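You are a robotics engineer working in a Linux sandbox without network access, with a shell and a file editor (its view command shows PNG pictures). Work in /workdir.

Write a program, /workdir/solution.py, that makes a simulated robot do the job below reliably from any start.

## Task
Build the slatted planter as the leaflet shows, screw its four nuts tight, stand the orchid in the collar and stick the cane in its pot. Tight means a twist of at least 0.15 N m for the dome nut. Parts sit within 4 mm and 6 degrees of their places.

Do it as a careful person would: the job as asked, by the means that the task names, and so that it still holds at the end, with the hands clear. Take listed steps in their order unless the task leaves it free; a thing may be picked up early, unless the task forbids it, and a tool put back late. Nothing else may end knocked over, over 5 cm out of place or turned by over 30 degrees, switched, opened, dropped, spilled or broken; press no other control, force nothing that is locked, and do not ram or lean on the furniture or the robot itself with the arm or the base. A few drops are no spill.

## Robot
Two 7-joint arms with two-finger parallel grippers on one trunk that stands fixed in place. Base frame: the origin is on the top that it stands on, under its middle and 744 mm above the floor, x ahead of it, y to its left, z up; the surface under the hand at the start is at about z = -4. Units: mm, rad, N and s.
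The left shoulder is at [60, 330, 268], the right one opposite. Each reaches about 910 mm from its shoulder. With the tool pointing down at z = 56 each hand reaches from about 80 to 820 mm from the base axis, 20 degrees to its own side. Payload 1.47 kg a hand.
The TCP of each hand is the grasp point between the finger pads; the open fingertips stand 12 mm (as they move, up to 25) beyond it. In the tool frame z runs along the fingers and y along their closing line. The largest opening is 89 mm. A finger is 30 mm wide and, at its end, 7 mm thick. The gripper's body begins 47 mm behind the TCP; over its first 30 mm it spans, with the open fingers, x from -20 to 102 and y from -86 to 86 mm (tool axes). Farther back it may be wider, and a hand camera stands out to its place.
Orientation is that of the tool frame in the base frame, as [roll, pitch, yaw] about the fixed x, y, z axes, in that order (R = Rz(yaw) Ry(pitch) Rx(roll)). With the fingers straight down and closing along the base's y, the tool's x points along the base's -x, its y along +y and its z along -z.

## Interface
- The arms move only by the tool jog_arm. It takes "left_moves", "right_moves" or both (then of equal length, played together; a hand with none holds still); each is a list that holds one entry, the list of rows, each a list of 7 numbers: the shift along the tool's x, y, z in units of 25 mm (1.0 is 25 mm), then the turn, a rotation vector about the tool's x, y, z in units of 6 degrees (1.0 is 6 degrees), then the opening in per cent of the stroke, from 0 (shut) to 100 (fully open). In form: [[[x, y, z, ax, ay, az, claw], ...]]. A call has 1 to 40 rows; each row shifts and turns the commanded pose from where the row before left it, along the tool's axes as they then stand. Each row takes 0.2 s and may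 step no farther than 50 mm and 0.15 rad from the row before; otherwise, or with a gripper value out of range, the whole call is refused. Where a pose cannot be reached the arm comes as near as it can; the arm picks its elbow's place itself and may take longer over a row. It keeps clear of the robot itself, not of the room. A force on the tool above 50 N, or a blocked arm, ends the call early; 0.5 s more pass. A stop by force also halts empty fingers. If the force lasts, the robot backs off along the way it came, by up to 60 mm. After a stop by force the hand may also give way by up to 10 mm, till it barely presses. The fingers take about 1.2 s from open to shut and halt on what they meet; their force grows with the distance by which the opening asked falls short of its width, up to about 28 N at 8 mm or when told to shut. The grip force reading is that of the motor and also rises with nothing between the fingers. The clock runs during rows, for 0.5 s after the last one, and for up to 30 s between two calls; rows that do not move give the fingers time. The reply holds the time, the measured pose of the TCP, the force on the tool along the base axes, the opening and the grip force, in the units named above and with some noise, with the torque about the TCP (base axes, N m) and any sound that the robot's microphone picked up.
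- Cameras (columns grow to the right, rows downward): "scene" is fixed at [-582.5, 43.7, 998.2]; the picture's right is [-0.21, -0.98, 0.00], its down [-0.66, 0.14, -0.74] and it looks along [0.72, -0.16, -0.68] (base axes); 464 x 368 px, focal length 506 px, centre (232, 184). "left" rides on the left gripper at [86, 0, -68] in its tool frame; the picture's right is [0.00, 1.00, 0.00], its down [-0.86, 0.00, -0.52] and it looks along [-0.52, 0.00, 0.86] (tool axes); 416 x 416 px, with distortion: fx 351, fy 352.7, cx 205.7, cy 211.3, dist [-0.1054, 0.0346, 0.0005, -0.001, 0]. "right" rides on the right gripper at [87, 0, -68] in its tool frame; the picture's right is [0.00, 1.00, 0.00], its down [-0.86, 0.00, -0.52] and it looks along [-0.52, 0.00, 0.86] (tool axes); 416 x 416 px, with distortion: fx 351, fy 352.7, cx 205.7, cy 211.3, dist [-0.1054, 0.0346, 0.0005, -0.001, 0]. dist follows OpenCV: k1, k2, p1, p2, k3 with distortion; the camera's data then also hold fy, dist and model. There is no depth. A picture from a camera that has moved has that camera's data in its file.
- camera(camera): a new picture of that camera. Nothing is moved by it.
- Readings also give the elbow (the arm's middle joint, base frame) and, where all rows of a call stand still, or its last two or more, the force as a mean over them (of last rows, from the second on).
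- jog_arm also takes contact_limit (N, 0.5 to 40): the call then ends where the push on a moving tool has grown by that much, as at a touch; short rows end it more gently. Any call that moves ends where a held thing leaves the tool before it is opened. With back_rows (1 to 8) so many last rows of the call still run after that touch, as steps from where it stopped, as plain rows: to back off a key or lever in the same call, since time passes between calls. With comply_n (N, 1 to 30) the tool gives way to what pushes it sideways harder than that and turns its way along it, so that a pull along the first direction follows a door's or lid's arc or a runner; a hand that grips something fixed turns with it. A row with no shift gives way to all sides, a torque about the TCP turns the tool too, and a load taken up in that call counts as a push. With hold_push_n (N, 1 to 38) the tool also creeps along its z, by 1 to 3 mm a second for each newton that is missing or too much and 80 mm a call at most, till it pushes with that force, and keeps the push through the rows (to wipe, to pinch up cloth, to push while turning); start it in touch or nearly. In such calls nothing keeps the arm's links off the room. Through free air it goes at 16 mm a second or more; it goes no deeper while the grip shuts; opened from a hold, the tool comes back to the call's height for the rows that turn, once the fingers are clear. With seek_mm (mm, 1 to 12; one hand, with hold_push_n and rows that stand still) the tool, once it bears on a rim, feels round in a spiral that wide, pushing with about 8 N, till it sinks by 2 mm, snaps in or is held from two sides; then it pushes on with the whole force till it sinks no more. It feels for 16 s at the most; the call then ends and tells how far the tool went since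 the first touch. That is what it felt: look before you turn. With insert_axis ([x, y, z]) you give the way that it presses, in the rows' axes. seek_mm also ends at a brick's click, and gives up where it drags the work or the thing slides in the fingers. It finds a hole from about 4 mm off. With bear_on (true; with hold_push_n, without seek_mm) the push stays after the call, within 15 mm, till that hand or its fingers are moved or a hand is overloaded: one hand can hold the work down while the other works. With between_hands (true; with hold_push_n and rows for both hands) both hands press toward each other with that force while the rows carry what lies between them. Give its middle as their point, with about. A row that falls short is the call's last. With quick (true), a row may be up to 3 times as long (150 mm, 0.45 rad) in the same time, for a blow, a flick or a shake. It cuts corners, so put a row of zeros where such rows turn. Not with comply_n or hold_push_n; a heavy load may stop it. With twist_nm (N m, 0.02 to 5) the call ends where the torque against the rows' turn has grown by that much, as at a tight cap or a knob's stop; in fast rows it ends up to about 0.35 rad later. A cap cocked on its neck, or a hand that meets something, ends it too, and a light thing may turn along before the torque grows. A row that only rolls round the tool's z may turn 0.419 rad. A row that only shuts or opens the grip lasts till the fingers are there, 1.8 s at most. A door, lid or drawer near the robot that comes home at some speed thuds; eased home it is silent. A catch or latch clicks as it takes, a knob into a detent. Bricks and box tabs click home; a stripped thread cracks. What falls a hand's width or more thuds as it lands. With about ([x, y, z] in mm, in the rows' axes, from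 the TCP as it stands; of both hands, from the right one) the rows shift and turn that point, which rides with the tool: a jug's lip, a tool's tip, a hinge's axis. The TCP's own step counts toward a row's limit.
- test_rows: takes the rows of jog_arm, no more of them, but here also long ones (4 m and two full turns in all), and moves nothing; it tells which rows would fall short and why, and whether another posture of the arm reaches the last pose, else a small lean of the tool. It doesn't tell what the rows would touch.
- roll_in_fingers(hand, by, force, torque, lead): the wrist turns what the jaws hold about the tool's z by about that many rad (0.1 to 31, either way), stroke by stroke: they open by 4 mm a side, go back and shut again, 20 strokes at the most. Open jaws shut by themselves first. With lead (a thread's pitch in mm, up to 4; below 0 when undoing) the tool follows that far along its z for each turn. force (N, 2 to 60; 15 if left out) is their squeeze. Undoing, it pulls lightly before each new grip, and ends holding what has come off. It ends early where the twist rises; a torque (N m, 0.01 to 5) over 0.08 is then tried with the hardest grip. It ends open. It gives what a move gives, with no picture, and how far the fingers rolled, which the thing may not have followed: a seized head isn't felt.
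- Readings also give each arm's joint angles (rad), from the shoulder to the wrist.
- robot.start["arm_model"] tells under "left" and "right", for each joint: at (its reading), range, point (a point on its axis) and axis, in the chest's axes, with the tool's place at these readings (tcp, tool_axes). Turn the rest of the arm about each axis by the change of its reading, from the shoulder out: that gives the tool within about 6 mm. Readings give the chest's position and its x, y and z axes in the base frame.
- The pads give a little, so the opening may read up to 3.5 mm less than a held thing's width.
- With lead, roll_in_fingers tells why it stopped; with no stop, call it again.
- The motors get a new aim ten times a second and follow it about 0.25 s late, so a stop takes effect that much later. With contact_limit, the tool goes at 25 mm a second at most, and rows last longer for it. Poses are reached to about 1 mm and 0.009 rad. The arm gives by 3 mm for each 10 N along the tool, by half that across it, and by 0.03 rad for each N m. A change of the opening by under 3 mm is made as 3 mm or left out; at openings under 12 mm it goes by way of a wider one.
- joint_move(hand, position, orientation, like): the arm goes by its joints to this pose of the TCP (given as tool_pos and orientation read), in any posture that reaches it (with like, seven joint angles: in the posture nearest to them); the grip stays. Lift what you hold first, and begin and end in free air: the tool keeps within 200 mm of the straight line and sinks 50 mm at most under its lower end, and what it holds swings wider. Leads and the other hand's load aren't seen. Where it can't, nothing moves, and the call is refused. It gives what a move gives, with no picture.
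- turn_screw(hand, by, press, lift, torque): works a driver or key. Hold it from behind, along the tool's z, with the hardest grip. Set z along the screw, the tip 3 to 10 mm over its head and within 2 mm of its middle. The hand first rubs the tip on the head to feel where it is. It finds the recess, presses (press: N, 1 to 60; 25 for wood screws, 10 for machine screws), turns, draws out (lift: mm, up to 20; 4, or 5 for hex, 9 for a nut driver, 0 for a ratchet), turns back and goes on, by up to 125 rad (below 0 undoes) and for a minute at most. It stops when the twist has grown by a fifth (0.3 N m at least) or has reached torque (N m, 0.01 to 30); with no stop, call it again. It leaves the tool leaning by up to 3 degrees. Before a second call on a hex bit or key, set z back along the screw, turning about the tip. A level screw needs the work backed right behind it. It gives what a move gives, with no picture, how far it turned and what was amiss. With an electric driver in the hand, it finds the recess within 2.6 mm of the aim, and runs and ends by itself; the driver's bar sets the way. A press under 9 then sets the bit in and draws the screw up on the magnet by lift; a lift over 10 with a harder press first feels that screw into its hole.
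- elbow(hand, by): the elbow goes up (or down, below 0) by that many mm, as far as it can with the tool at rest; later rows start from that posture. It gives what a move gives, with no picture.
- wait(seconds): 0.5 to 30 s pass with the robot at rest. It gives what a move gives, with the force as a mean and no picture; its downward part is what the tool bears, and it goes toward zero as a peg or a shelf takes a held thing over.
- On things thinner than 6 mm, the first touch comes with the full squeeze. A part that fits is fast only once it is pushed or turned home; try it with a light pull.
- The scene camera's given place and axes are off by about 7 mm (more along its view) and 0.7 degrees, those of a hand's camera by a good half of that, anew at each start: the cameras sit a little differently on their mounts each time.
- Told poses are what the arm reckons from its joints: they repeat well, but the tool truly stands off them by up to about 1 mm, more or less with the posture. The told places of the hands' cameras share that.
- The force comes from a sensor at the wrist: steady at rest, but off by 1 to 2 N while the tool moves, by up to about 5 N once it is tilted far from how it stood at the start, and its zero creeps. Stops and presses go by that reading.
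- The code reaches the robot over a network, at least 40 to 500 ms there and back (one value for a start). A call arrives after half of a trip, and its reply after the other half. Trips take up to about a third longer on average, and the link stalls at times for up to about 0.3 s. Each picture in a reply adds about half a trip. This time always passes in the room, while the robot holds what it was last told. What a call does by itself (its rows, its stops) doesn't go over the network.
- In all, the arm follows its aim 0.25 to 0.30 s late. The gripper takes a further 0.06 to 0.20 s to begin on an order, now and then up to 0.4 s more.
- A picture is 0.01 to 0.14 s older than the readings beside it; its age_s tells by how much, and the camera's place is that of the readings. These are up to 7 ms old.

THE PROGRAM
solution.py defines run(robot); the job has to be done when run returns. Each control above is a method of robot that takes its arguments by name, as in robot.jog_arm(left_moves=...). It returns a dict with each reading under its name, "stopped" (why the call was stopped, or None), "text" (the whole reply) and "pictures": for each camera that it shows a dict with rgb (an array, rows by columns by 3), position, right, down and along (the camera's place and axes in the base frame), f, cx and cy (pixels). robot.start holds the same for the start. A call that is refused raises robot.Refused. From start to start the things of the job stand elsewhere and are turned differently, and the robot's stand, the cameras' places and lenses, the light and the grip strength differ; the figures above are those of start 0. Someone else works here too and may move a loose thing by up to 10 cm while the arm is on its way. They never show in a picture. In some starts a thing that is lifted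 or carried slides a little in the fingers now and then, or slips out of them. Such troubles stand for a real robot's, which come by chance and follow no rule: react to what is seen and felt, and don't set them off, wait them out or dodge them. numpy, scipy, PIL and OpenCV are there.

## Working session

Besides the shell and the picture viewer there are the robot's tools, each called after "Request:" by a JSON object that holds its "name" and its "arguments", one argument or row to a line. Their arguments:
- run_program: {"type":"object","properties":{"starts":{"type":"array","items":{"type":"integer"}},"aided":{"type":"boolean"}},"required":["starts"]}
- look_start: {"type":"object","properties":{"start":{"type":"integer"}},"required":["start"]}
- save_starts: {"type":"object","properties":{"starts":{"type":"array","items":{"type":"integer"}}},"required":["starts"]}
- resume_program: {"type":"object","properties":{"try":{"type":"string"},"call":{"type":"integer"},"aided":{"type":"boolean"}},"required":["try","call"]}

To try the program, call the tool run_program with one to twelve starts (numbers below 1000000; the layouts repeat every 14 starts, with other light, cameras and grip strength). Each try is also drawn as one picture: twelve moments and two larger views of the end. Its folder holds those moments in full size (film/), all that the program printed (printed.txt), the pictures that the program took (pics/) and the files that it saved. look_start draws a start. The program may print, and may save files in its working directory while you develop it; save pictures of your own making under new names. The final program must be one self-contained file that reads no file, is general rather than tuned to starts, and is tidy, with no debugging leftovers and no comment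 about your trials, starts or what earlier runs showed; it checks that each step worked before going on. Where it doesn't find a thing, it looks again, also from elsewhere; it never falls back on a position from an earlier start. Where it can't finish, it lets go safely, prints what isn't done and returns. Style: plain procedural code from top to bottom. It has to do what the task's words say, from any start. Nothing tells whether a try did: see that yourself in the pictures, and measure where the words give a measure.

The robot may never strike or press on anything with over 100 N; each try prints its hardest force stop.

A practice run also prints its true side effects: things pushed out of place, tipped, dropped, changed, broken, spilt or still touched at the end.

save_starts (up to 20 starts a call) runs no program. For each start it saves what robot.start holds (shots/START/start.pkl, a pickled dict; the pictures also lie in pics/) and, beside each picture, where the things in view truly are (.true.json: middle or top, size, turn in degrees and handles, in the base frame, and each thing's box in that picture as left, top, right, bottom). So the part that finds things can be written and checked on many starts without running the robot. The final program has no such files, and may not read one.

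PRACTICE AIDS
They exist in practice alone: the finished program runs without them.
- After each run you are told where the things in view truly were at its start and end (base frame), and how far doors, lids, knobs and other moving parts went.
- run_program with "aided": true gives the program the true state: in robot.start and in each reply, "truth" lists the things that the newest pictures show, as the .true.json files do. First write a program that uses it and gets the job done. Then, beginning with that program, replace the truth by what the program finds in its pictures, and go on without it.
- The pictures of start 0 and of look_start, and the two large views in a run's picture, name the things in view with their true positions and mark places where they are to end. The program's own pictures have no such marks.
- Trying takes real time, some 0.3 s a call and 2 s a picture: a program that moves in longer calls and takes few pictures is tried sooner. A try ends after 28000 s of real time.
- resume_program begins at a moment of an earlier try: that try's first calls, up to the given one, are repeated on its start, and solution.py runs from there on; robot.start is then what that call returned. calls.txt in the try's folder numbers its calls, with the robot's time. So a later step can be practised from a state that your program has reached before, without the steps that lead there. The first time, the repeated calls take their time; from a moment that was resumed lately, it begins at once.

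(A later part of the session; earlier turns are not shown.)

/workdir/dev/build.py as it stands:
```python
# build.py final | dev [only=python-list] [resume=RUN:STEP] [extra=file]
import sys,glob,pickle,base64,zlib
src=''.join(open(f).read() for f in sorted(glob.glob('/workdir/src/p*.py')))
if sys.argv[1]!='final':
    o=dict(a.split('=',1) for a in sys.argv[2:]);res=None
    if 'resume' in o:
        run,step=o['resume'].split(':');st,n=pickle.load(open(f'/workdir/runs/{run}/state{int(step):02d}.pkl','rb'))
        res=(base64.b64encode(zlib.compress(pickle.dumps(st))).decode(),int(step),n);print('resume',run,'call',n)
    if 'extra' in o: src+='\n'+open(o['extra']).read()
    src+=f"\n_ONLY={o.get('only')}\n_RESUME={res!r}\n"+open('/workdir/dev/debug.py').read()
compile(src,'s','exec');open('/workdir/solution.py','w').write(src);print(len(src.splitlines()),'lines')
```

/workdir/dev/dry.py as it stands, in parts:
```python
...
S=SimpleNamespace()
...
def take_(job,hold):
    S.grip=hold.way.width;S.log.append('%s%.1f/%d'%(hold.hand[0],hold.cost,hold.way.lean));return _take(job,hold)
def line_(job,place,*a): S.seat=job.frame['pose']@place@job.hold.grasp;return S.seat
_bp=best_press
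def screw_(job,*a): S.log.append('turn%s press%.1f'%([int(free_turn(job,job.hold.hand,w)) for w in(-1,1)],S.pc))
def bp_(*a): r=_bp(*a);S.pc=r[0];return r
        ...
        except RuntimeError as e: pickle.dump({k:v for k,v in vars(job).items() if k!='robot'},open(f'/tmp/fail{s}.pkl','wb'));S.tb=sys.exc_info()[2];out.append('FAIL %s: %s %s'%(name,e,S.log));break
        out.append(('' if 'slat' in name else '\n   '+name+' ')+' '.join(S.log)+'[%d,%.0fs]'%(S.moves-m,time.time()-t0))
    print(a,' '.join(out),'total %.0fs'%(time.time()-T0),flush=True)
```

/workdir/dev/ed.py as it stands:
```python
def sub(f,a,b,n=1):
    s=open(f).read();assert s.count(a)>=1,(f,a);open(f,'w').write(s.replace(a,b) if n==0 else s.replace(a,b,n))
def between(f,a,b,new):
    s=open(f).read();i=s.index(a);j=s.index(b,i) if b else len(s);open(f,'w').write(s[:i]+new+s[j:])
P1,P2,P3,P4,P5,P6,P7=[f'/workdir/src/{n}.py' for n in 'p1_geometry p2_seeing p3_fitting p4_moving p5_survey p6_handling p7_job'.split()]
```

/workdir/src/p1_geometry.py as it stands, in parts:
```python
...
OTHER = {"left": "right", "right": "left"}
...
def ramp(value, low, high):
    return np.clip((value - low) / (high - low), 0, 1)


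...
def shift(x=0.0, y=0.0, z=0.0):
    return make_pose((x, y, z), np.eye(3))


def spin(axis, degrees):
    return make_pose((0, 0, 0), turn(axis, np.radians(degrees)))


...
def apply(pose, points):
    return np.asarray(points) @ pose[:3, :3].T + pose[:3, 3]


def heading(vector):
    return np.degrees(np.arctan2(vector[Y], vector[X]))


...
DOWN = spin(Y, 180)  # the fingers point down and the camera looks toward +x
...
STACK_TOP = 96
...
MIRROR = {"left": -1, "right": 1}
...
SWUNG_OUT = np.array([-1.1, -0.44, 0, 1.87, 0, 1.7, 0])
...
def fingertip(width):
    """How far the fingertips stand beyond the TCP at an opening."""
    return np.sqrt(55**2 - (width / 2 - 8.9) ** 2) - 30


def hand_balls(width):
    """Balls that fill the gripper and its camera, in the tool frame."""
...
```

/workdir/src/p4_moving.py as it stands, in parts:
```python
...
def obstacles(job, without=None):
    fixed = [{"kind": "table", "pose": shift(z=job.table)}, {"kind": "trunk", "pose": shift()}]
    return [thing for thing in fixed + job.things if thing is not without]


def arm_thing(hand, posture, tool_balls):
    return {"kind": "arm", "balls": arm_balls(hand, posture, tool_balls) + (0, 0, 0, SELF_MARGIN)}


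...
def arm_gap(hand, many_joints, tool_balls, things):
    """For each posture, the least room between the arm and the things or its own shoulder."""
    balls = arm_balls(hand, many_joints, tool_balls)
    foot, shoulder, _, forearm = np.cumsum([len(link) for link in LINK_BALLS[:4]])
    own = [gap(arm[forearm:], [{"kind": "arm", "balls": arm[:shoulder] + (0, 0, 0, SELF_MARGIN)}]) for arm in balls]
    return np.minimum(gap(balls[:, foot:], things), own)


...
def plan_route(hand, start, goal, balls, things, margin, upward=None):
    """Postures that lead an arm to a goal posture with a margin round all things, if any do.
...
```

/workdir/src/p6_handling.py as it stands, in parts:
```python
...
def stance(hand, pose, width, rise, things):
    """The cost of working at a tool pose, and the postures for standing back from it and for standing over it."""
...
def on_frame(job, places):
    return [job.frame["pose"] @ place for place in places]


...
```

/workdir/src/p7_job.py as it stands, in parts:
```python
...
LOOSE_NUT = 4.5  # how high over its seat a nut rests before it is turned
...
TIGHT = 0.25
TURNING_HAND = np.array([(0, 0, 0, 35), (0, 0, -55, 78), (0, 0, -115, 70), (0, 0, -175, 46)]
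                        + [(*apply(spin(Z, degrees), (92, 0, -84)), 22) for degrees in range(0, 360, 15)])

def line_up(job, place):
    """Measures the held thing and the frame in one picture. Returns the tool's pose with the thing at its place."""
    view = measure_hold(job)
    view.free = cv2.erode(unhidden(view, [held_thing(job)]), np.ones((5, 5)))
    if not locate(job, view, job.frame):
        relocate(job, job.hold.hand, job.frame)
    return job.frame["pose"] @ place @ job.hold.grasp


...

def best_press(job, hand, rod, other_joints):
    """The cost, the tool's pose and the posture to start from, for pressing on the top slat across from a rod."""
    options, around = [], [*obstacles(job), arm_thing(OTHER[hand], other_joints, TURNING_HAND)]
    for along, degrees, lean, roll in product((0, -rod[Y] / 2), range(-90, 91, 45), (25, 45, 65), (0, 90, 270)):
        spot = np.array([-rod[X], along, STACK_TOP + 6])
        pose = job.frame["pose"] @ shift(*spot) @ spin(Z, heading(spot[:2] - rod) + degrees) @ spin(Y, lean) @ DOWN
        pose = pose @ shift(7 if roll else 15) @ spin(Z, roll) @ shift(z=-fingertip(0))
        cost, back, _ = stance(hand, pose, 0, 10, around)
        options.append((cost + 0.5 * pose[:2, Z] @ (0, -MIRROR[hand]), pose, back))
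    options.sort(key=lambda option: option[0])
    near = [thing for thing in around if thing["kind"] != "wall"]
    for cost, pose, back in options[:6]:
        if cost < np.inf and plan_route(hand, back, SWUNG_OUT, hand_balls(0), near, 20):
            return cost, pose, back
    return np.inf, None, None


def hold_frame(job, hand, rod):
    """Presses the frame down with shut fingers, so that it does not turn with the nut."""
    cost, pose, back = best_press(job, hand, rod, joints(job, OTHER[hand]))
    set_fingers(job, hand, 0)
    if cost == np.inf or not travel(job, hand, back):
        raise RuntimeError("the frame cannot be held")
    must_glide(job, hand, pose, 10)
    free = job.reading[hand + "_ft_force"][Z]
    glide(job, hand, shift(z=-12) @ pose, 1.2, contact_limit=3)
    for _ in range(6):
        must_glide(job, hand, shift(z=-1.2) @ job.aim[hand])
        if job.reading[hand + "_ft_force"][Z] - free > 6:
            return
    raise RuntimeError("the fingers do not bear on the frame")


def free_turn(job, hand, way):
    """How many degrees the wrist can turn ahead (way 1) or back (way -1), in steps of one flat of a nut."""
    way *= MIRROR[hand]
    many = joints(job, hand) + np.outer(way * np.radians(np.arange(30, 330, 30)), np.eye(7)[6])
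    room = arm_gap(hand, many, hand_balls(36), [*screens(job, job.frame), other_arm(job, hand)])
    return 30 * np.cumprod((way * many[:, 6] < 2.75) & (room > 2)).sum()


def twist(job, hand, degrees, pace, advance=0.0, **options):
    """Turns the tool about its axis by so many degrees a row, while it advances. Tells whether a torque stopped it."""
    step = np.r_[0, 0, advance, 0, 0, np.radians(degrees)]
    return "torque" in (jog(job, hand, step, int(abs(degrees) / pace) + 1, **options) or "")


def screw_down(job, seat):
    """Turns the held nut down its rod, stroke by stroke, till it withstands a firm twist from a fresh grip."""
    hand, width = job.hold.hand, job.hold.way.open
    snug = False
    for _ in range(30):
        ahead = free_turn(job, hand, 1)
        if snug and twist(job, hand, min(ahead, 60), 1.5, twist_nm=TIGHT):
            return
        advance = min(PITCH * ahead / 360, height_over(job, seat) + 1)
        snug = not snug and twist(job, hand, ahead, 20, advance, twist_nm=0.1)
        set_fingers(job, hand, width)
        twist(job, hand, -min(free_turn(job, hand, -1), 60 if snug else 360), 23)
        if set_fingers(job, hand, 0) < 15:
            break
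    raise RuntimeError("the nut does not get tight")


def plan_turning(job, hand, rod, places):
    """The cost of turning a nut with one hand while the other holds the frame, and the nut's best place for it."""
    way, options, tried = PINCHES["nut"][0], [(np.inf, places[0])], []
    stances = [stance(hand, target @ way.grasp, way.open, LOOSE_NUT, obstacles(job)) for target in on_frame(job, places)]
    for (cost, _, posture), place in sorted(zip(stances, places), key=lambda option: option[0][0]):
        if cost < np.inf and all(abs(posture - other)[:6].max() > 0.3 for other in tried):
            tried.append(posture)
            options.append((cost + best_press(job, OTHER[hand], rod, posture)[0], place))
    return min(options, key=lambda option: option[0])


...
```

```bash
cd /workdir/dev && python3 - <<'EOF'
from ed import *
between(P7,'TURNING_HAND =','\n\ndef line_up','''# The room that a hand takes up while it turns a nut, and the ring through which its camera swings.
TURNING_HAND = np.array([(0, 0, 0, 35), (0, 0, -55, 70), (0, 0, -115, 66), (0, 0, -175, 46), (92, 0, -84, 20)])
CAMERA_RING = np.array([(*apply(spin(Z, degrees), (92, 0, -84)), 22) for degrees in range(0, 360, 15)])
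''')
between(P7,'def best_press','def hold_frame','''def best_press(job, hand, rod, other_joints):
    """The cost, the tool's pose and the posture to start from, for pressing on the top slat across from a rod."""
    options, around = [], [*obstacles(job), arm_thing(OTHER[hand], other_joints, TURNING_HAND)]
    ring = arm_thing(OTHER[hand], other_joints, CAMERA_RING)
    for along, degrees, lean, roll in product((0, -rod[Y] / 2), range(-120, 121, 30), (25, 45, 65), (0, 90, 270)):
        spot = np.array([-rod[X], along, STACK_TOP + 6])
        pose = job.frame["pose"] @ shift(*spot) @ spin(Z, heading(spot[:2] - rod) + degrees) @ spin(Y, lean) @ DOWN
        pose = pose @ shift(7 if roll else 15) @ spin(Z, roll) @ shift(z=-fingertip(0))
        cost, back, over = stance(hand, pose, 0, 0, around)
        if cost < np.inf:
            cost += 2 * ramp(arm_gap(hand, over[None], hand_balls(0), [ring])[0], 25, -25)
            options.append((cost + 0.5 * pose[:2, Z] @ (0, -MIRROR[hand]), pose, back))
    options.sort(key=lambda option: option[0])
    near = [thing for thing in around if thing["kind"] != "wall"]
    for cost, pose, back in options[:6]:
        if plan_route(hand, back, SWUNG_OUT, hand_balls(0), near, 20):
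            return cost, pose, back
    return np.inf, None, None


''')
D='/workdir/dev/dry.py'
sub(D,"out.append(('' if 'slat' in name else '\\n   '+name+' ')+' '.join(S.log)+'[%d,%.0fs]'%(S.moves-m,time.time()-t0))","out.append(('' if 'slat' in name else '| ')+' '.join(S.log))")
sub(D,"'turn%s press%.1f'%([int(free_turn(job,job.hold.hand,w)) for w in(-1,1)],S.pc)","'t%d p%.1f'%(sum(free_turn(job,job.hold.hand,w) for w in(-1,1)),S.pc)")
sub(D,"S.log.append('%s%.1f/%d'%(hold.hand[0],hold.cost,hold.way.lean))","S.log.append('%s%.1f/%d'%(hold.hand[0],hold.cost,hold.way.lean) if hold.cost>3 else hold.hand[0])")
sub(D,"' '.join(S.log))","'>'.join(S.log))")
EOF
(timeout 570 python3 dry.py 6 1 2 3 4 5 0 > /tmp/a.txt 2>&1 & timeout 570 python3 dry.py 7 8 9 10 11 12 13 > /tmp/b.txt 2>&1; wait); cat /tmp/a.txt /tmp/b.txt
```

```text
6 l r r r r r r r4.4/45>r4.0/30 l l4.8/30>r | r>t300 p0.4 | r>t150 p0.4 | l>t300 p0.8 | r4.5/0>t60 p2.9 | r | r total 74s
1 l l r r r r l r3.5/0 r l | r>t270 p0.5 | l>t270 p1.6 | l4.9/0>t300 p1.4 | r3.0/40>l>t300 p1.0 | r | r total 66s
2 l l l l l r r r r l4.3/45 | r>t270 p0.7 | r>t300 p0.9 | l>t270 p0.8 | l3.3/0>t300 p0.9 | r | r total 59s
3 l l l l l r r r l r | l>t270 p0.5 | l>t300 p1.5 | l>t90 p1.6 | l>t150 p3.0 | l | l total 40s
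4 l l l l l l l r3.2/45 r r3.3/-15 | r>t300 p0.5 | r>t300 p0.5 | l>t300 p0.7 | l4.5/0>t300 p0.7 | l4.3/65>l | l total 49s
5 r r r r l r l r3.1/30 l r3.8/15 | r>t270 p0.5 | r>t300 p0.6 | l>t270 p1.0 | l>t270 p1.6 | r | r total 50s
0 r r r r r r r r3.2/15 r r | r>t270 p0.5 | r>t300 p0.5 | l>l>t270 p0.7 | r>l>t300 p0.7 | r4.5/65>r | r total 79s
7 l5.0/-15>l l l l l l r3.0/-15 r3.8/-15 r r | r>t270 p0.6 | l>t300 p1.1 | r>t270 p1.0 | l>t210 p2.0 | r | r total 48s
8 r r r r r l l r4.0/30 l r | r>t300 p0.7 | r>t270 p0.6 | l>t270 p1.2 | l>t180 p1.9 | r | r total 53s
9 l l l l l l l r r r | r>t270 p1.4 | r>t300 p0.5 | l3.2/0>t120 p1.6 | r4.3/58>r>t120 p1.6 | r | r total 57s
10 l>l l l r l l r r4.8/30 r r | l>t300 p0.9 | r>t270 p0.5 | l>t300 p0.8 | l>l>t270 p1.6 | r | r total 71s
11 l l r r r r r3.2/30 l3.5/0 l l3.1/15 | r>t270 p0.5 | r>t300 p0.5 | l>t270 p0.7 | r>l>t270 p0.7 | r | r total 62s
12 l r r r r r l r4.0/-15 r r3.1/15 | r>t300 p2.6 | r>t300 p0.9 | l>t270 p1.0 | l>t270 p0.8 | r | r total 52s
13 l>l l l r l l l r l l | r>t300 p0.5 | l>t300 p2.8 | l>t300 p0.5 | l>t300 p0.5 | r | l total 42s
```

```bash
cd /workdir && for r in 012 014; do echo == $r; grep -v "glide err\|travel err" runs/${r}_start3/printed.txt | cut -c1-170 | awk 'NR%4==1' | tail -14; grep TRUTH runs/${r}_start3/printed.txt | cut -c1-100; done
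```

```text
== 012
  #238 495s jog_a l [567.2 505.   24.7] F [-0.1, 0.2, -0.4] w 36.1 0.1 q    
  #242 499s jog_a l [567.2 504.9  25.1] F [-0.6, 0.3, -0.9] w 36.1 0.1 q    
  #246 502s jog_a l [567.1 504.3  24.7] F [-0.5, -0.1, -0.5] w 36.1 0.0 q    
  #250 pic
  #252 pic
  #255 528s roll_ l [538.9 193.3 126. ] F [-0.6, 0.1, -0.2] w 33.9 0.1 q  {'by': 3, 'lead': 1.0, 'torque': 0.2}  {'fingers rolled': 3.002, 'strokes': 2}
left_ft_force: [-0.6, 0.1, -0.2]
left_finger_force: 0.1
right_orientation: [-3.14, 0.003, -1.312]
right_width: 88.8
chest position: [0.1, -0.1, 268.1]
  #256 pic
  #259 639s roll_ l [538.8 192.5 120.4] F [0.0, 0.1, -0.6] w 34.7 0.0 q  {'by': 31, 'lead': 1.0, 'torque': 0.2}  {'fingers rolled': 18.85, 'strokes': 7}
OUT -2.696526805207867 the twist at the wrist rose to the torque asked for [ 0.13  0.23  0.15  2.09 -0.05  0.83 -0.21] [([602.0, 240.0, 49.0], -13.0), ([672.0, 443.0, 6.0
== 014
STEP 15 the orchid call 228 real 1s
  #231 pic
  #234 489s jog_a l [ 534.4 -203.7  108.4] F [-0.2, -0.1, 0.2] M [0.04, -0.03, 0.01] q7 1.644 w 54.9 26.8 q    
  #238 pic
  #240 498s jog_a l [479.1 142.5 149.6] F [-0.2, 0.3, -1.4] M [-0.04, -0.03, 0.01] q7 0.276 w 54.9 27.2 q    
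  #244 506s jog_a l [508.  140.5 215.4] F [-0.1, 0.2, -0.4] M [-0.03, 0.0, -0.01] q7 0.278 w 67.2 0.0 q    
  #245 508s jog_a l [508.  140.4 215. ] F [-0.1, 0.1, -0.5] M [-0.02, -0.01, -0.01] q7 0.278 w 60.5 0.0 q    
  fit cane (388.5 -229.9 -0.7 h0.0 t3.0) d[-0.08 -0.07 -0.09  2.05  2.23 -0.  ] share 0.97 [0.1s]
  #251 518s jog_a l [ 396.9 -240.5  139.4] F [-0.1, -0.6, 0.3] M [0.07, -0.03, 0.0] q7 0.024 w 14.0 28.1 q    
  fit cane (469.1 143.0 244.4 h55.2 t4.0) d[-0.81  1.7   0.01  1.    0.37 -0.  ] share 0.88 [0.1s]
  #257 pic
  #259 532s jog_a l [484.2 142.2 251.1] F [-0.7, 0.0, -0.4] M [0.02, -0.03, -0.01] q7 0.368 w 14.0 28.2 q  {'contact_limit': 3}  
  #263 538s jog_a l [478. 142. 311.] F [-0.2, 0.6, -0.2] M [-0.07, -0.03, -0.02] q7 0.368 w 29.7 0.2 q    
TRUTH [(' frame', [478.0, 143.0, 49.0], 175.0, 0), ('orchid', [469.0, 144.0, 126.0], 0.0, 0), ('d ca
TRUTH [(' frame', [478.0, 143.0, 49.0], 175.0, 0), ('orchid', [469.0, 144.0, 126.0], 0.0, 0), ('d ca
```

```bash
cd /workdir/dev && python3 - <<'EOF'
from ed import *
sub(P7,"            cost += 2 * ramp(arm_gap(hand, over[None], hand_balls(0), [ring])[0], 25, -25)\n","""            room = arm_gap(hand, over[None], hand_balls(0), [ring])[0]
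            cost += 2.5 * ramp(room, 14, 2) + ramp(room, 2, -30)
""")
between(P7,'    snug = False\n','        advance =','''    snug, turned = False, 0
    while turned < 12 * 360:
        ahead = free_turn(job, hand, 1)
        turned += max(ahead, 50)
        if snug and twist(job, hand, min(ahead, 60), 1.5, twist_nm=TIGHT):
            return
''')
sub(P7,'''    stances = [stance(hand, target @ way.grasp, way.open, LOOSE_NUT, obstacles(job)) for target in on_frame(job, places)]
''','''    stances = [stance(hand, target @ way.grasp, way.open, 0, obstacles(job)) for target in on_frame(job, places)]
''')
EOF
(timeout 570 python3 dry.py 6 3  > /tmp/a.txt 2>&1 & timeout 570 python3 dry.py 7 8 9 > /tmp/b.txt 2>&1; wait); cat /tmp/a.txt /tmp/b.txt; cd ..; python3 dev/build.py dev
```

```text
6 l r r r r r r r4.4/45>r4.0/30 l l4.8/30>r | r>t300 p0.4 | r>t150 p0.4 | l>t300 p0.7 | r4.5/0>t60 p4.5 | r | r total 73s
3 l l l l l r r r l r | l>t270 p0.5 | l>t300 p1.4 | l>t270 p1.9 | l>t150 p4.3 | l | l total 41s
7 l5.0/-15>l l l l l l r3.0/-15 r3.8/-15 r r | r>t270 p0.6 | l>t300 p1.1 | r>t270 p0.9 | l>t300 p2.0 | r | r total 50s
8 r r r r r l l r4.0/30 l r | r>t300 p0.7 | r>t270 p0.6 | l>t270 p1.2 | l>t180 p3.4 | r | r total 52s
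9 l l l l l l l r r r | r>t270 p1.2 | r>t300 p0.5 | l3.2/0>t270 p1.5 | r4.3/58>r>t300 p1.6 | r | r total 60s
1766 lines
```

Request:
{"name": "run_program", "arguments": {
  "starts": [26,27,28,29,31,32,34,35,36,37,38,39],
  "aided": true
}}

```text
start 26: the program ran to its end; ended at 1499 s after 687 calls; force stops 0; side effects: none; picture: runs/020_start26/film.png
truly, at the start (base frame, mm): planter frame middle [291.0, -83.0, 51.0], turned 158.0 degrees; dark slat middle [251.0, 49.0, 5.0], turned 2.0 degrees; dark slat middle [262.0, 97.0, 5.0], turned 6.0 degrees; pale slat middle [389.0, -207.0, 5.0], turned 7.0 degrees; pale slat middle [342.0, -520.0, 5.0], turned -147.0 degrees; dark slat middle [293.0, 155.0, 5.0], turned -174.0 degrees; dark slat middle [260.0, 201.0, 5.0], turned 3.0 degrees; pale slat middle [204.0, -245.0, 5.0], turned -17.0 degrees; pale slat middle [217.0, -364.0, 5.0], turned 7.0 degrees; dark slat middle [344.0, 274.0, 5.0], turned -170.0 degrees; dark slat middle [369.0, 409.0, 5.0], turned 40.0 degrees; potted orchid middle [500.0, -372.0, 101.0], turned 164.0 degrees; orchid cane middle [286.0, -430.0, 67.0], turned -75.0 degrees; dome nut middle [362.0, -260.0, 7.0], turned 143.0 degrees; dome nut middle [387.0, 66.0, 7.0], turned -179.0 degrees; dome nut middle [487.0, 311.0, 7.0], turned -21.0 degrees
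truly, at the end (base frame, mm): planter frame middle [284.0, -77.0, 51.0], turned 161.0 degrees; dark slat middle [336.0, -95.0, 87.0], turned 72.0 degrees; dark slat middle [231.0, -59.0, 87.0], turned -108.0 degrees; pale slat middle [302.0, -24.0, 45.0], turned 162.0 degrees; pale slat middle [266.0, -130.0, 45.0], turned 161.0 degrees; dark slat middle [336.0, -94.0, 59.0], turned -108.0 degrees; dark slat middle [230.0, -59.0, 59.0], turned 71.0 degrees; pale slat middle [301.0, -24.0, 73.0], turned -19.0 degrees; pale slat middle [266.0, -130.0, 73.0], turned -19.0 degrees; dark slat middle [230.0, -59.0, 31.0], turned -109.0 degrees; dark slat middle [336.0, -95.0, 31.0], turned -109.0 degrees; potted orchid middle [274.0, -73.0, 127.0], turned -19.0 degrees; orchid cane middle [285.0, -76.0, 153.0], turned -34.0 degrees; dome nut middle [319.0, -148.0, 103.0], turned -150.0 degrees; dome nut middle [213.0, -112.0, 103.0], turned 115.0 degrees; dome nut middle [355.0, -42.0, 103.0], turned -138.0 degrees

start 27: the program ran to its end; ended at 1016 s after 502 calls; force stops 1, the hardest at 62 N; side effects: none; picture: runs/020_start27/film.png
truly, at the start (base frame, mm): planter frame middle [351.0, 247.0, 49.0], turned -92.0 degrees; dark slat middle [329.0, 369.0, 3.0], turned -6.0 degrees; dark slat middle [327.0, 421.0, 3.0], turned -4.0 degrees; pale slat middle [438.0, 45.0, 3.0], turned 22.0 degrees; pale slat middle [172.0, 229.0, 3.0], turned -81.0 degrees; dark slat middle [423.0, 657.0, 3.0], turned -65.0 degrees; dark slat middle [369.0, 526.0, 3.0], turned 4.0 degrees; pale slat middle [136.0, 67.0, 3.0], turned 13.0 degrees; pale slat middle [334.0, -39.0, 3.0], turned -3.0 degrees; dark slat middle [353.0, 481.0, 3.0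], turned -4.0 degrees; dark slat middle [248.0, 620.0, 3.0], turned -100.0 degrees; potted orchid middle [553.0, -62.0, 99.0], turned 11.0 degrees; orchid cane middle [387.0, -127.0, 65.0], turned -84.0 degrees; dome nut middle [470.0, 220.0, 5.0], turned -91.0 degrees; dome nut middle [529.0, 523.0, 5.0], turned 35.0 degrees; dome nut middle [483.0, 280.0, 5.0], turned -128.0 degrees
truly, at the end (base frame, mm): planter frame middle [675.0, -191.0, 72.0], turned -89.0 degrees; dark slat middle [675.0, -149.0, 29.0], turned 1.0 degrees; pale slat middle [732.0, -192.0, 67.0], turned -89.0 degrees; dark slat middle [674.0, -125.0, 80.0], turned -179.0 degrees; pale slat middle [731.0, -180.0, 92.0], turned -89.0 degrees; dark slat middle [676.0, -225.0, 129.0], turned 1.0 degrees; dark slat middle [674.0, -137.0, 55.0], turned -179.0 degrees; potted orchid middle [689.0, -233.0, 20.0], turned -89.0 degrees; dome nut middle [731.0, -215.0, 149.0], turned -100.0 degrees; dome nut middle [490.0, 36.0, 5.0], turned 97.0 degrees; dome nut middle [483.0, 280.0, 5.0], turned -128.0 degrees; dome nut middle [446.0, 359.0, 5.0], turned 102.0 degrees; cane holder middle [384.0, -125.0, 13.0], turned -84.0 degrees; leaflet middle [628.0, 249.0, 129.0], turned -87.0 degrees

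start 28: the program ran to its end; ended at 555 s after 219 calls; force stops 0; side effects: none; picture: runs/020_start28/film.png
truly, at the start (base frame, mm): planter frame middle [486.0, -164.0, 51.0], turned -51.0 degrees; dark slat middle [375.0, -366.0, 6.0], turned -36.0 degrees; dark slat middle [383.0, -76.0, 6.0], turned 54.0 degrees; pale slat middle [526.0, -286.0, 6.0], turned 45.0 degrees; pale slat middle [575.0, -302.0, 6.0], turned 49.0 degrees; dark slat middle [410.0, 71.0, 6.0], turned -43.0 degrees; dark slat middle [206.0, 164.0, 6.0], turned -126.0 degrees; pale slat middle [553.0, -468.0, 6.0], turned 48.0 degrees; pale slat middle [617.0, -526.0, 6.0], turned 36.0 degrees; dark slat middle [264.0, -76.0, 6.0], turned 30.0 degrees; dark slat middle [101.0, -62.0, 6.0], turned 38.0 degrees; potted orchid middle [793.0, -323.0, 102.0], turned -6.0 degrees; orchid cane middle [755.0, -454.0, 68.0], turned -53.0 degrees; dome nut middle [204.0, -236.0, 8.0], turned 156.0 degrees; dome nut middle [126.0, 172.0, 8.0], turned -82.0 degrees; dome nut middle [349.0, 70.0, 8.0], turned -63.0 degrees
truly, at the end (base frame, mm): planter frame middle [486.0, -164.0, 51.0], turned -51.0 degrees; dark slat middle [375.0, -366.0, 6.0], turned -36.0 degrees; dark slat middle [383.0, -76.0, 6.0], turned 54.0 degrees; pale slat middle [526.0, -286.0, 6.0], turned 45.0 degrees; pale slat middle [575.0, -302.0, 6.0], turned 49.0 degrees; dark slat middle [410.0, 71.0, 6.0], turned -43.0 degrees; dark slat middle [206.0, 164.0, 6.0], turned -126.0 degrees; pale slat middle [553.0, -468.0, 6.0], turned 48.0 degrees; pale slat middle [617.0, -526.0, 6.0], turned 36.0 degrees; dark slat middle [264.0, -76.0, 6.0], turned 30.0 degrees; dark slat middle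 [101.0, -62.0, 6.0], turned 38.0 degrees; potted orchid middle [793.0, -323.0, 102.0], turned -6.0 degrees; orchid cane middle [755.0, -454.0, 68.0], turned -53.0 degrees; dome nut middle [204.0, -236.0, 8.0], turned 156.0 degrees; dome nut middle [126.0, 172.0, 8.0], turned -82.0 degrees; dome nut middle [349.0, 70.0, 8.0], turned -63.0 degrees

start 29: the program ran to its end; ended at 1602 s after 801 calls; force stops 0; side effects: none; picture: runs/020_start29/film.png
truly, at the start (base frame, mm): planter frame middle [359.0, -211.0, 48.0], turned -119.0 degrees; dark slat middle [142.0, -187.0, 2.0], turned -144.0 degrees; dark slat middle [174.0, -56.0, 2.0], turned -45.0 degrees; pale slat middle [275.0, -333.0, 2.0], turned -4.0 degrees; pale slat middle [358.0, -392.0, 2.0], turned 164.0 degrees; dark slat middle [347.0, 89.0, 2.0], turned -41.0 degrees; dark slat middle [490.0, 249.0, 2.0], turned -74.0 degrees; pale slat middle [424.0, -637.0, 2.0], turned 9.0 degrees; pale slat middle [264.0, -485.0, 2.0], turned -6.0 degrees; dark slat middle [578.0, 75.0, 2.0], turned -131.0 degrees; dark slat middle [322.0, 178.0, 2.0], turned 170.0 degrees; potted orchid middle [432.0, -517.0, 98.0], turned 167.0 degrees; orchid cane middle [208.0, -585.0, 64.0], turned -65.0 degrees; dome nut middle [399.0, -74.0, 4.0], turned 7.0 degrees; dome nut middle [206.0, 162.0, 4.0], turned 11.0 degrees; dome nut middle [437.0, 1.0, 4.0], turned 137.0 degrees
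truly, at the end (base frame, mm): planter frame middle [444.0, -240.0, 48.0], turned 171.0 degrees; dark slat middle [389.0, -232.0, 84.0], turned -99.0 degrees; dark slat middle [499.0, -249.0, 84.0], turned -99.0 degrees; pale slat middle [452.0, -185.0, 70.0], turned -9.0 degrees; pale slat middle [453.0, -185.0, 42.0], turned 171.0 degrees; dark slat middle [388.0, -232.0, 28.0], turned -99.0 degrees; dark slat middle [499.0, -249.0, 56.0], turned 81.0 degrees; pale slat middle [435.0, -295.0, 42.0], turned -9.0 degrees; pale slat middle [435.0, -296.0, 70.0], turned 171.0 degrees; dark slat middle [499.0, -249.0, 28.0], turned 81.0 degrees; dark slat middle [389.0, -232.0, 56.0], turned 82.0 degrees; potted orchid middle [432.0, -517.0, 98.0], turned 167.0 degrees; orchid cane middle [208.0, -585.0, 64.0], turned -65.0 degrees; dome nut middle [380.0, -287.0, 100.0], turned -30.0 degrees; cane holder middle [205.0, -584.0, 12.0], turned -65.0 degrees

start 31: the program ran to its end; ended at 1303 s after 587 calls; force stops 0; side effects: none; picture: runs/020_start31/film.png
truly, at the start (base frame, mm): planter frame middle [429.0, -153.0, 45.0], turned 175.0 degrees; dark slat middle [213.0, 51.0, 0.0], turned 131.0 degrees; dark slat middle [242.0, -82.0, 0.0], turned 133.0 degrees; pale slat middle [210.0, -158.0, 0.0], turned -8.0 degrees; pale slat middle [371.0, -331.0, 0.0], turned -14.0 degrees; dark slat middle [239.0, 202.0, 0.0], turned -81.0 degrees; dark slat middle [440.0, 137.0, 0.0], turned 168.0 degrees; pale slat middle [214.0, -206.0, 0.0], turned 161.0 degrees; pale slat middle [183.0, -404.0, 0.0], turned -11.0 degrees; dark slat middle [548.0, 24.0, 0.0], turned -106.0 degrees; dark slat middle [293.0, 389.0, 0.0], turned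 -26.0 degrees; potted orchid middle [480.0, -510.0, 96.0], turned 62.0 degrees; orchid cane middle [343.0, -528.0, 62.0], turned -89.0 degrees; dome nut middle [623.0, 147.0, 2.0], turned 96.0 degrees; dome nut middle [444.0, 22.0, 2.0], turned -171.0 degrees; dome nut middle [519.0, 208.0, 2.0], turned -83.0 degrees
truly, at the end (base frame, mm): planter frame middle [521.0, -18.0, 54.0], turned 48.0 degrees; dark slat middle [482.0, -61.0, 42.0], turned -42.0 degrees; dark slat middle [239.0, 202.0, 0.0], turned -81.0 degrees; pale slat middle [565.0, -52.0, 76.0], turned 48.0 degrees; pale slat middle [425.0, -202.0, 0.0], turned 167.0 degrees; dark slat middle [293.0, 389.0, 0.0], turned -26.0 degrees; potted orchid middle [480.0, -510.0, 96.0], turned 62.0 degrees; orchid cane middle [343.0, -528.0, 62.0], turned -89.0 degrees; dome nut middle [623.0, 147.0, 2.0], turned 96.0 degrees; dome nut middle [519.0, 208.0, 2.0], turned -83.0 degrees; dome nut middle [440.0, -44.0, 2.0], turned -106.0 degrees

start 32: the program ran to its end; ended at 1866 s after 876 calls; force stops 0; side effects: none; picture: runs/020_start32/film.png
truly, at the start (base frame, mm): planter frame middle [545.0, -58.0, 52.0], turned 115.0 degrees; dark slat middle [335.0, -119.0, 7.0], turned 162.0 degrees; dark slat middle [481.0, 124.0, 7.0], turned 136.0 degrees; pale slat middle [739.0, 231.0, 7.0], turned 102.0 degrees; pale slat middle [670.0, -7.0, 7.0], turned 100.0 degrees; dark slat middle [250.0, 87.0, 7.0], turned 98.0 degrees; dark slat middle [218.0, 245.0, 7.0], turned -118.0 degrees; pale slat middle [634.0, 171.0, 7.0], turned -79.0 degrees; pale slat middle [813.0, -10.0, 7.0], turned -105.0 degrees; dark slat middle [111.0, -90.0, 7.0], turned 110.0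 degrees; dark slat middle [189.0, -9.0, 7.0], turned 88.0 degrees; potted orchid middle [844.0, 321.0, 103.0], turned 41.0 degrees; orchid cane middle [873.0, 201.0, 69.0], turned 27.0 degrees; dome nut middle [190.0, 139.0, 9.0], turned 0.0 degrees; dome nut middle [528.0, 241.0, 9.0], turned 164.0 degrees; dome nut middle [373.0, 137.0, 9.0], turned 54.0 degrees
truly, at the end (base frame, mm): planter frame middle [547.0, -58.0, 52.0], turned 112.0 degrees; dark slat middle [526.0, -6.0, 32.0], turned -158.0 degrees; pale slat middle [600.0, -37.0, 74.0], turned -68.0 degrees; pale slat middle [599.0, -37.0, 46.0], turned 112.0 degrees; dark slat middle [569.0, -110.0, 60.0], turned 23.0 degrees; dark slat middle [527.0, -7.0, 88.0], turned -158.0 degrees; pale slat middle [495.0, -80.0, 46.0], turned -68.0 degrees; pale slat middle [496.0, -79.0, 74.0], turned -68.0 degrees; dark slat middle [569.0, -110.0, 88.0], turned -158.0 degrees; dark slat middle [526.0, -6.0, 60.0], turned -158.0 degrees; potted orchid middle [553.0, -66.0, 129.0], turned 119.0 degrees; orchid cane middle [781.0, 192.0, 7.0], turned -85.0 degrees; dome nut middle [578.0, 15.0, 104.0], turned 173.0 degrees; dome nut middle [474.0, -28.0, 104.0], turned 84.0 degrees; leaflet middle [505.0, 415.0, 132.0], turned 7.0 degrees

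start 34: the program ran to its end; ended at 188 s after 96 calls; force stops 0; side effects: none; picture: runs/020_start34/film.png
truly, at the start (base frame, mm): planter frame middle [259.0, -313.0, 43.0], turned -94.0 degrees; dark slat middle [577.0, -39.0, -2.0], turned -144.0 degrees; dark slat middle [136.0, -98.0, -2.0], turned -64.0 degrees; pale slat middle [383.0, -394.0, -2.0], turned -110.0 degrees; pale slat middle [264.0, -479.0, -2.0], turned -8.0 degrees; dark slat middle [462.0, 82.0, -2.0], turned 167.0 degrees; dark slat middle [208.0, 25.0, -2.0], turned -55.0 degrees; pale slat middle [-3.0, -608.0, -2.0], turned -84.0 degrees; pale slat middle [59.0, -480.0, -2.0], turned 19.0 degrees; dark slat middle [273.0, -189.0, -2.0], turned -22.0 degrees; dark slat middle [321.0, 192.0, -2.0], turned -39.0 degrees; potted orchid middle [307.0, -631.0, 94.0], turned -5.0 degrees; orchid cane middle [183.0, -640.0, 60.0], turned -103.0 degrees; dome nut middle [427.0, -207.0, 0.0], turned 20.0 degrees; dome nut middle [384.0, -58.0, 0.0], turned -42.0 degrees; dome nut middle [447.0, -100.0, 0.0], turned 18.0 degrees
truly, at the end (base frame, mm): planter frame middle [259.0, -313.0, 43.0], turned -94.0 degrees; dark slat middle [577.0, -39.0, -2.0], turned -144.0 degrees; dark slat middle [136.0, -98.0, -2.0], turned -64.0 degrees; pale slat middle [383.0, -394.0, -2.0], turned -110.0 degrees; pale slat middle [264.0, -479.0, -2.0], turned -8.0 degrees; dark slat middle [462.0, 82.0, -2.0], turned 167.0 degrees; dark slat middle [208.0, 25.0, -2.0], turned -55.0 degrees; pale slat middle [-3.0, -608.0, -2.0], turned -84.0 degrees; pale slat middle [59.0, -480.0, -2.0], turned 19.0 degrees; dark slat middle [273.0, -189.0, -2.0], turned -22.0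 degrees; dark slat middle [321.0, 192.0, -2.0], turned -39.0 degrees; potted orchid middle [307.0, -631.0, 94.0], turned -5.0 degrees; orchid cane middle [183.0, -640.0, 60.0], turned -103.0 degrees; dome nut middle [116.0, -191.0, 0.0], turned 94.0 degrees; dome nut middle [427.0, -207.0, 0.0], turned 20.0 degrees; dome nut middle [447.0, -100.0, 0.0], turned 18.0 degrees

start 35: the program ran to its end; ended at 1400 s after 653 calls; force stops 0; side effects: none; picture: runs/020_start35/film.png
truly, at the start (base frame, mm): planter frame middle [332.0, -203.0, 44.0], turned 0.0 degrees; dark slat middle [205.0, -6.0, -2.0], turned -27.0 degrees; dark slat middle [291.0, 50.0, -2.0], turned -2.0 degrees; pale slat middle [192.0, -142.0, -2.0], turned 83.0 degrees; pale slat middle [243.0, -302.0, -2.0], turned -6.0 degrees; dark slat middle [314.0, 325.0, -2.0], turned 174.0 degrees; dark slat middle [426.0, -86.0, -2.0], turned -23.0 degrees; pale slat middle [222.0, -340.0, -2.0], turned -5.0 degrees; pale slat middle [218.0, -428.0, -2.0], turned -24.0 degrees; dark slat middle [519.0, 168.0, -2.0], turned -34.0 degrees; dark slat middle [204.0, 285.0, -2.0], turned 159.0 degrees; potted orchid middle [446.0, -465.0, 94.0], turned 55.0 degrees; orchid cane middle [189.0, -514.0, 60.0], turned -114.0 degrees; dome nut middle [276.0, 129.0, 0.0], turned 44.0 degrees; dome nut middle [464.0, 258.0, 0.0], turned -163.0 degrees; dome nut middle [611.0, 85.0, 0.0], turned 83.0 degrees
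truly, at the end (base frame, mm): planter frame middle [335.0, -200.0, 44.0], turned -2.0 degrees; dark slat middle [392.0, -201.0, 52.0], turned -92.0 degrees; dark slat middle [280.0, -198.0, 24.0], turned -92.0 degrees; pale slat middle [337.0, -144.0, 38.0], turned 178.0 degrees; pale slat middle [334.0, -255.0, 38.0], turned 178.0 degrees; dark slat middle [280.0, -199.0, 52.0], turned 88.0 degrees; dark slat middle [392.0, -202.0, 80.0], turned -92.0 degrees; pale slat middle [338.0, -144.0, 66.0], turned -2.0 degrees; pale slat middle [333.0, -256.0, 66.0], turned -2.0 degrees; dark slat middle [391.0, -201.0, 24.0], turned -92.0 degrees; dark slat middle [279.0, -198.0, 80.0], turned -92.0 degrees; potted orchid middle [327.0, -200.0, 120.0], turned 0.0 degrees; orchid cane middle [337.0, -200.0, 146.0], turned -51.0 degrees; dome nut middle [389.0, -257.0, 96.0], turned 63.0 degrees; dome nut middle [281.0, -142.0, 96.0], turned 104.0 degrees; dome nut middle [393.0, -145.0, 96.0], turned -141.0 degrees

start 36: the program ran to its end; ended at 937 s after 516 calls; force stops 0; side effects: none; picture: runs/020_start36/film.png
truly, at the start (base frame, mm): planter frame middle [467.0, -45.0, 43.0], turned 158.0 degrees; dark slat middle [190.0, 140.0, -3.0], turned -35.0 degrees; dark slat middle [372.0, 144.0, -3.0], turned -103.0 degrees; pale slat middle [247.0, -138.0, -3.0], turned -178.0 degrees; pale slat middle [475.0, -253.0, -3.0], turned 36.0 degrees; dark slat middle [236.0, -22.0, -3.0], turned -76.0 degrees; dark slat middle [256.0, 383.0, -3.0], turned 112.0 degrees; pale slat middle [343.0, -514.0, -3.0], turned 13.0 degrees; pale slat middle [207.0, -320.0, -3.0], turned -55.0 degrees; dark slat middle [557.0, 282.0, -3.0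], turned 95.0 degrees; dark slat middle [449.0, 368.0, -3.0], turned -178.0 degrees; potted orchid middle [526.0, -403.0, 93.0], turned -166.0 degrees; orchid cane middle [324.0, -397.0, 59.0], turned -84.0 degrees; dome nut middle [309.0, 38.0, -1.0], turned 85.0 degrees; dome nut middle [325.0, -51.0, -1.0], turned 53.0 degrees; dome nut middle [337.0, 422.0, -1.0], turned -101.0 degrees
truly, at the end (base frame, mm): planter frame middle [467.0, -48.0, 43.0], turned 156.0 degrees; dark slat middle [416.0, -25.0, 51.0], turned -114.0 degrees; dark slat middle [416.0, -25.0, 23.0], turned -114.0 degrees; pale slat middle [489.0, 3.0, 65.0], turned 156.0 degrees; pale slat middle [490.0, 3.0, 37.0], turned -24.0 degrees; dark slat middle [518.0, -71.0, 23.0], turned -114.0 degrees; dark slat middle [517.0, -71.0, 79.0], turned 66.0 degrees; pale slat middle [444.0, -99.0, 37.0], turned -24.0 degrees; pale slat middle [444.0, -99.0, 65.0], turned 156.0 degrees; dark slat middle [415.0, -25.0, 79.0], turned 66.0 degrees; dark slat middle [518.0, -71.0, 51.0], turned 66.0 degrees; potted orchid middle [526.0, -403.0, 93.0], turned -166.0 degrees; orchid cane middle [324.0, -397.0, 59.0], turned -84.0 degrees; dome nut middle [309.0, 38.0, -1.0], turned 85.0 degrees; dome nut middle [325.0, -51.0, -1.0], turned 53.0 degrees; dome nut middle [519.0, 160.0, -1.0], turned -37.0 degrees

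start 37: the program ran to its end; ended at 1846 s after 866 calls; force stops 0; side effects: none; picture: runs/020_start37/film.png
truly, at the start (base frame, mm): planter frame middle [415.0, -93.0, 49.0], turned 177.0 degrees; dark slat middle [192.0, -51.0, 4.0], turned 128.0 degrees; dark slat middle [293.0, 99.0, 4.0], turned 4.0 degrees; pale slat middle [205.0, -183.0, 4.0], turned 11.0 degrees; pale slat middle [571.0, -332.0, 4.0], turned -27.0 degrees; dark slat middle [282.0, 51.0, 4.0], turned -180.0 degrees; dark slat middle [375.0, 188.0, 4.0], turned 14.0 degrees; pale slat middle [285.0, -353.0, 4.0], turned 24.0 degrees; pale slat middle [299.0, -252.0, 4.0], turned -167.0 degrees; dark slat middle [199.0, 165.0, 4.0], turned 22.0 degrees; dark slat middle [240.0, 271.0, 4.0], turned -25.0 degrees; potted orchid middle [504.0, -479.0, 100.0], turned -125.0 degrees; orchid cane middle [259.0, -454.0, 66.0], turned -93.0 degrees; dome nut middle [397.0, 63.0, 6.0], turned 86.0 degrees; dome nut middle [275.0, 361.0, 6.0], turned -15.0 degrees; dome nut middle [486.0, 95.0, 6.0], turned 148.0 degrees
truly, at the end (base frame, mm): planter frame middle [419.0, -96.0, 49.0], turned 179.0 degrees; dark slat middle [475.0, -97.0, 30.0], turned 89.0 degrees; dark slat middle [364.0, -96.0, 58.0], turned -91.0 degrees; pale slat middle [420.0, -41.0, 71.0], turned -1.0 degrees; pale slat middle [419.0, -153.0, 71.0], turned 179.0 degrees; dark slat middle [475.0, -98.0, 58.0], turned 89.0 degrees; dark slat middle [364.0, -95.0, 30.0], turned 89.0 degrees; pale slat middle [419.0, -152.0, 44.0], turned 179.0 degrees; pale slat middle [421.0, -41.0, 44.0], turned 179.0 degrees; dark slat middle [364.0, -95.0, 85.0], turned 89.0 degrees; dark slat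 middle [476.0, -97.0, 85.0], turned -91.0 degrees; potted orchid middle [410.0, -98.0, 126.0], turned -1.0 degrees; dome nut middle [476.0, -41.0, 101.0], turned 136.0 degrees; dome nut middle [362.0, -151.0, 101.0], turned -20.0 degrees; dome nut middle [364.0, -39.0, 101.0], turned 153.0 degrees

start 38: the program ran to its end; ended at 576 s after 216 calls; force stops 0; side effects: slat is still touched; picture: runs/020_start38/film.png
truly, at the start (base frame, mm): planter frame middle [328.0, -191.0, 52.0], turned 176.0 degrees; dark slat middle [346.0, -52.0, 6.0], turned -5.0 degrees; dark slat middle [485.0, -183.0, 6.0], turned 90.0 degrees; pale slat middle [310.0, -301.0, 6.0], turned -3.0 degrees; pale slat middle [350.0, -369.0, 6.0], turned 177.0 degrees; dark slat middle [383.0, 85.0, 6.0], turned -13.0 degrees; dark slat middle [479.0, 244.0, 6.0], turned -83.0 degrees; pale slat middle [313.0, -625.0, 6.0], turned 3.0 degrees; pale slat middle [180.0, -371.0, 6.0], turned 64.0 degrees; dark slat middle [213.0, 99.0, 6.0], turned -133.0 degrees; dark slat middle [279.0, 265.0, 6.0], turned -171.0 degrees; potted orchid middle [471.0, -550.0, 102.0], turned -88.0 degrees; orchid cane middle [336.0, -519.0, 68.0], turned -98.0 degrees; dome nut middle [452.0, -297.0, 8.0], turned -87.0 degrees; dome nut middle [485.0, -73.0, 8.0], turned 164.0 degrees; dome nut middle [589.0, 61.0, 8.0], turned -122.0 degrees
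truly, at the end (base frame, mm): planter frame middle [328.0, -191.0, 52.0], turned 176.0 degrees; dark slat middle [346.0, -52.0, 6.0], turned -5.0 degrees; dark slat middle [485.0, -183.0, 6.0], turned 90.0 degrees; pale slat middle [310.0, -300.0, 51.0], turned -3.0 degrees; pale slat middle [350.0, -369.0, 6.0], turned 177.0 degrees; dark slat middle [479.0, 244.0, 6.0], turned -83.0 degrees; pale slat middle [313.0, -625.0, 6.0], turned 3.0 degrees; pale slat middle [180.0, -371.0, 6.0], turned 64.0 degrees; dark slat middle [213.0, 99.0, 6.0], turned -133.0 degrees; dark slat middle [279.0, 265.0, 6.0], turned -171.0 degrees; potted orchid middle [471.0, -550.0, 102.0], turned -88.0 degrees; orchid cane middle [336.0, -519.0, 68.0], turned -98.0 degrees; dome nut middle [452.0, -297.0, 8.0], turned -87.0 degrees; dome nut middle [485.0, -73.0, 8.0], turned 164.0 degrees; dome nut middle [212.0, -93.0, 8.0], turned 157.0 degrees; cane holder middle [334.0, -517.0, 16.0], turned -98.0 degrees

start 39: the program ran to its end; ended at 2114 s after 903 calls; force stops 0; side effects: none; picture: runs/020_start39/film.png
truly, at the start (base frame, mm): planter frame middle [378.0, -192.0, 51.0], turned -98.0 degrees; dark slat middle [229.0, -169.0, 5.0], turned 91.0 degrees; dark slat middle [328.0, 15.0, 5.0], turned 2.0 degrees; pale slat middle [317.0, -320.0, 5.0], turned 6.0 degrees; pale slat middle [344.0, -615.0, 5.0], turned 23.0 degrees; dark slat middle [363.0, -62.0, 5.0], turned -23.0 degrees; dark slat middle [315.0, 87.0, 5.0], turned -7.0 degrees; pale slat middle [313.0, -389.0, 5.0], turned -1.0 degrees; pale slat middle [184.0, -428.0, 5.0], turned -2.0 degrees; dark slat middle [310.0, 134.0, 5.0], turned 0.0 degrees; dark slat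 middle [148.0, 96.0, 5.0], turned -140.0 degrees; potted orchid middle [571.0, -575.0, 101.0], turned 167.0 degrees; orchid cane middle [414.0, -521.0, 67.0], turned -100.0 degrees; dome nut middle [486.0, 43.0, 7.0], turned -162.0 degrees; dome nut middle [491.0, -283.0, 7.0], turned 140.0 degrees; dome nut middle [511.0, -18.0, 7.0], turned -177.0 degrees
truly, at the end (base frame, mm): planter frame middle [375.0, -194.0, 51.0], turned -102.0 degrees; dark slat middle [364.0, -249.0, 31.0], turned 169.0 degrees; dark slat middle [387.0, -140.0, 31.0], turned 169.0 degrees; pale slat middle [430.0, -206.0, 73.0], turned -102.0 degrees; pale slat middle [430.0, -205.0, 45.0], turned 79.0 degrees; dark slat middle [364.0, -249.0, 87.0], turned -11.0 degrees; dark slat middle [364.0, -249.0, 59.0], turned 169.0 degrees; pale slat middle [321.0, -183.0, 45.0], turned 78.0 degrees; pale slat middle [321.0, -183.0, 73.0], turned 78.0 degrees; dark slat middle [386.0, -139.0, 87.0], turned -12.0 degrees; dark slat middle [386.0, -139.0, 59.0], turned 168.0 degrees; potted orchid middle [374.0, -203.0, 127.0], turned 78.0 degrees; orchid cane middle [376.0, -196.0, 153.0], turned 7.0 degrees; dome nut middle [309.0, -237.0, 103.0], turned 151.0 degrees; dome nut middle [331.0, -128.0, 103.0], turned 150.0 degrees; dome nut middle [419.0, -260.0, 103.0], turned 137.0 degrees
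```

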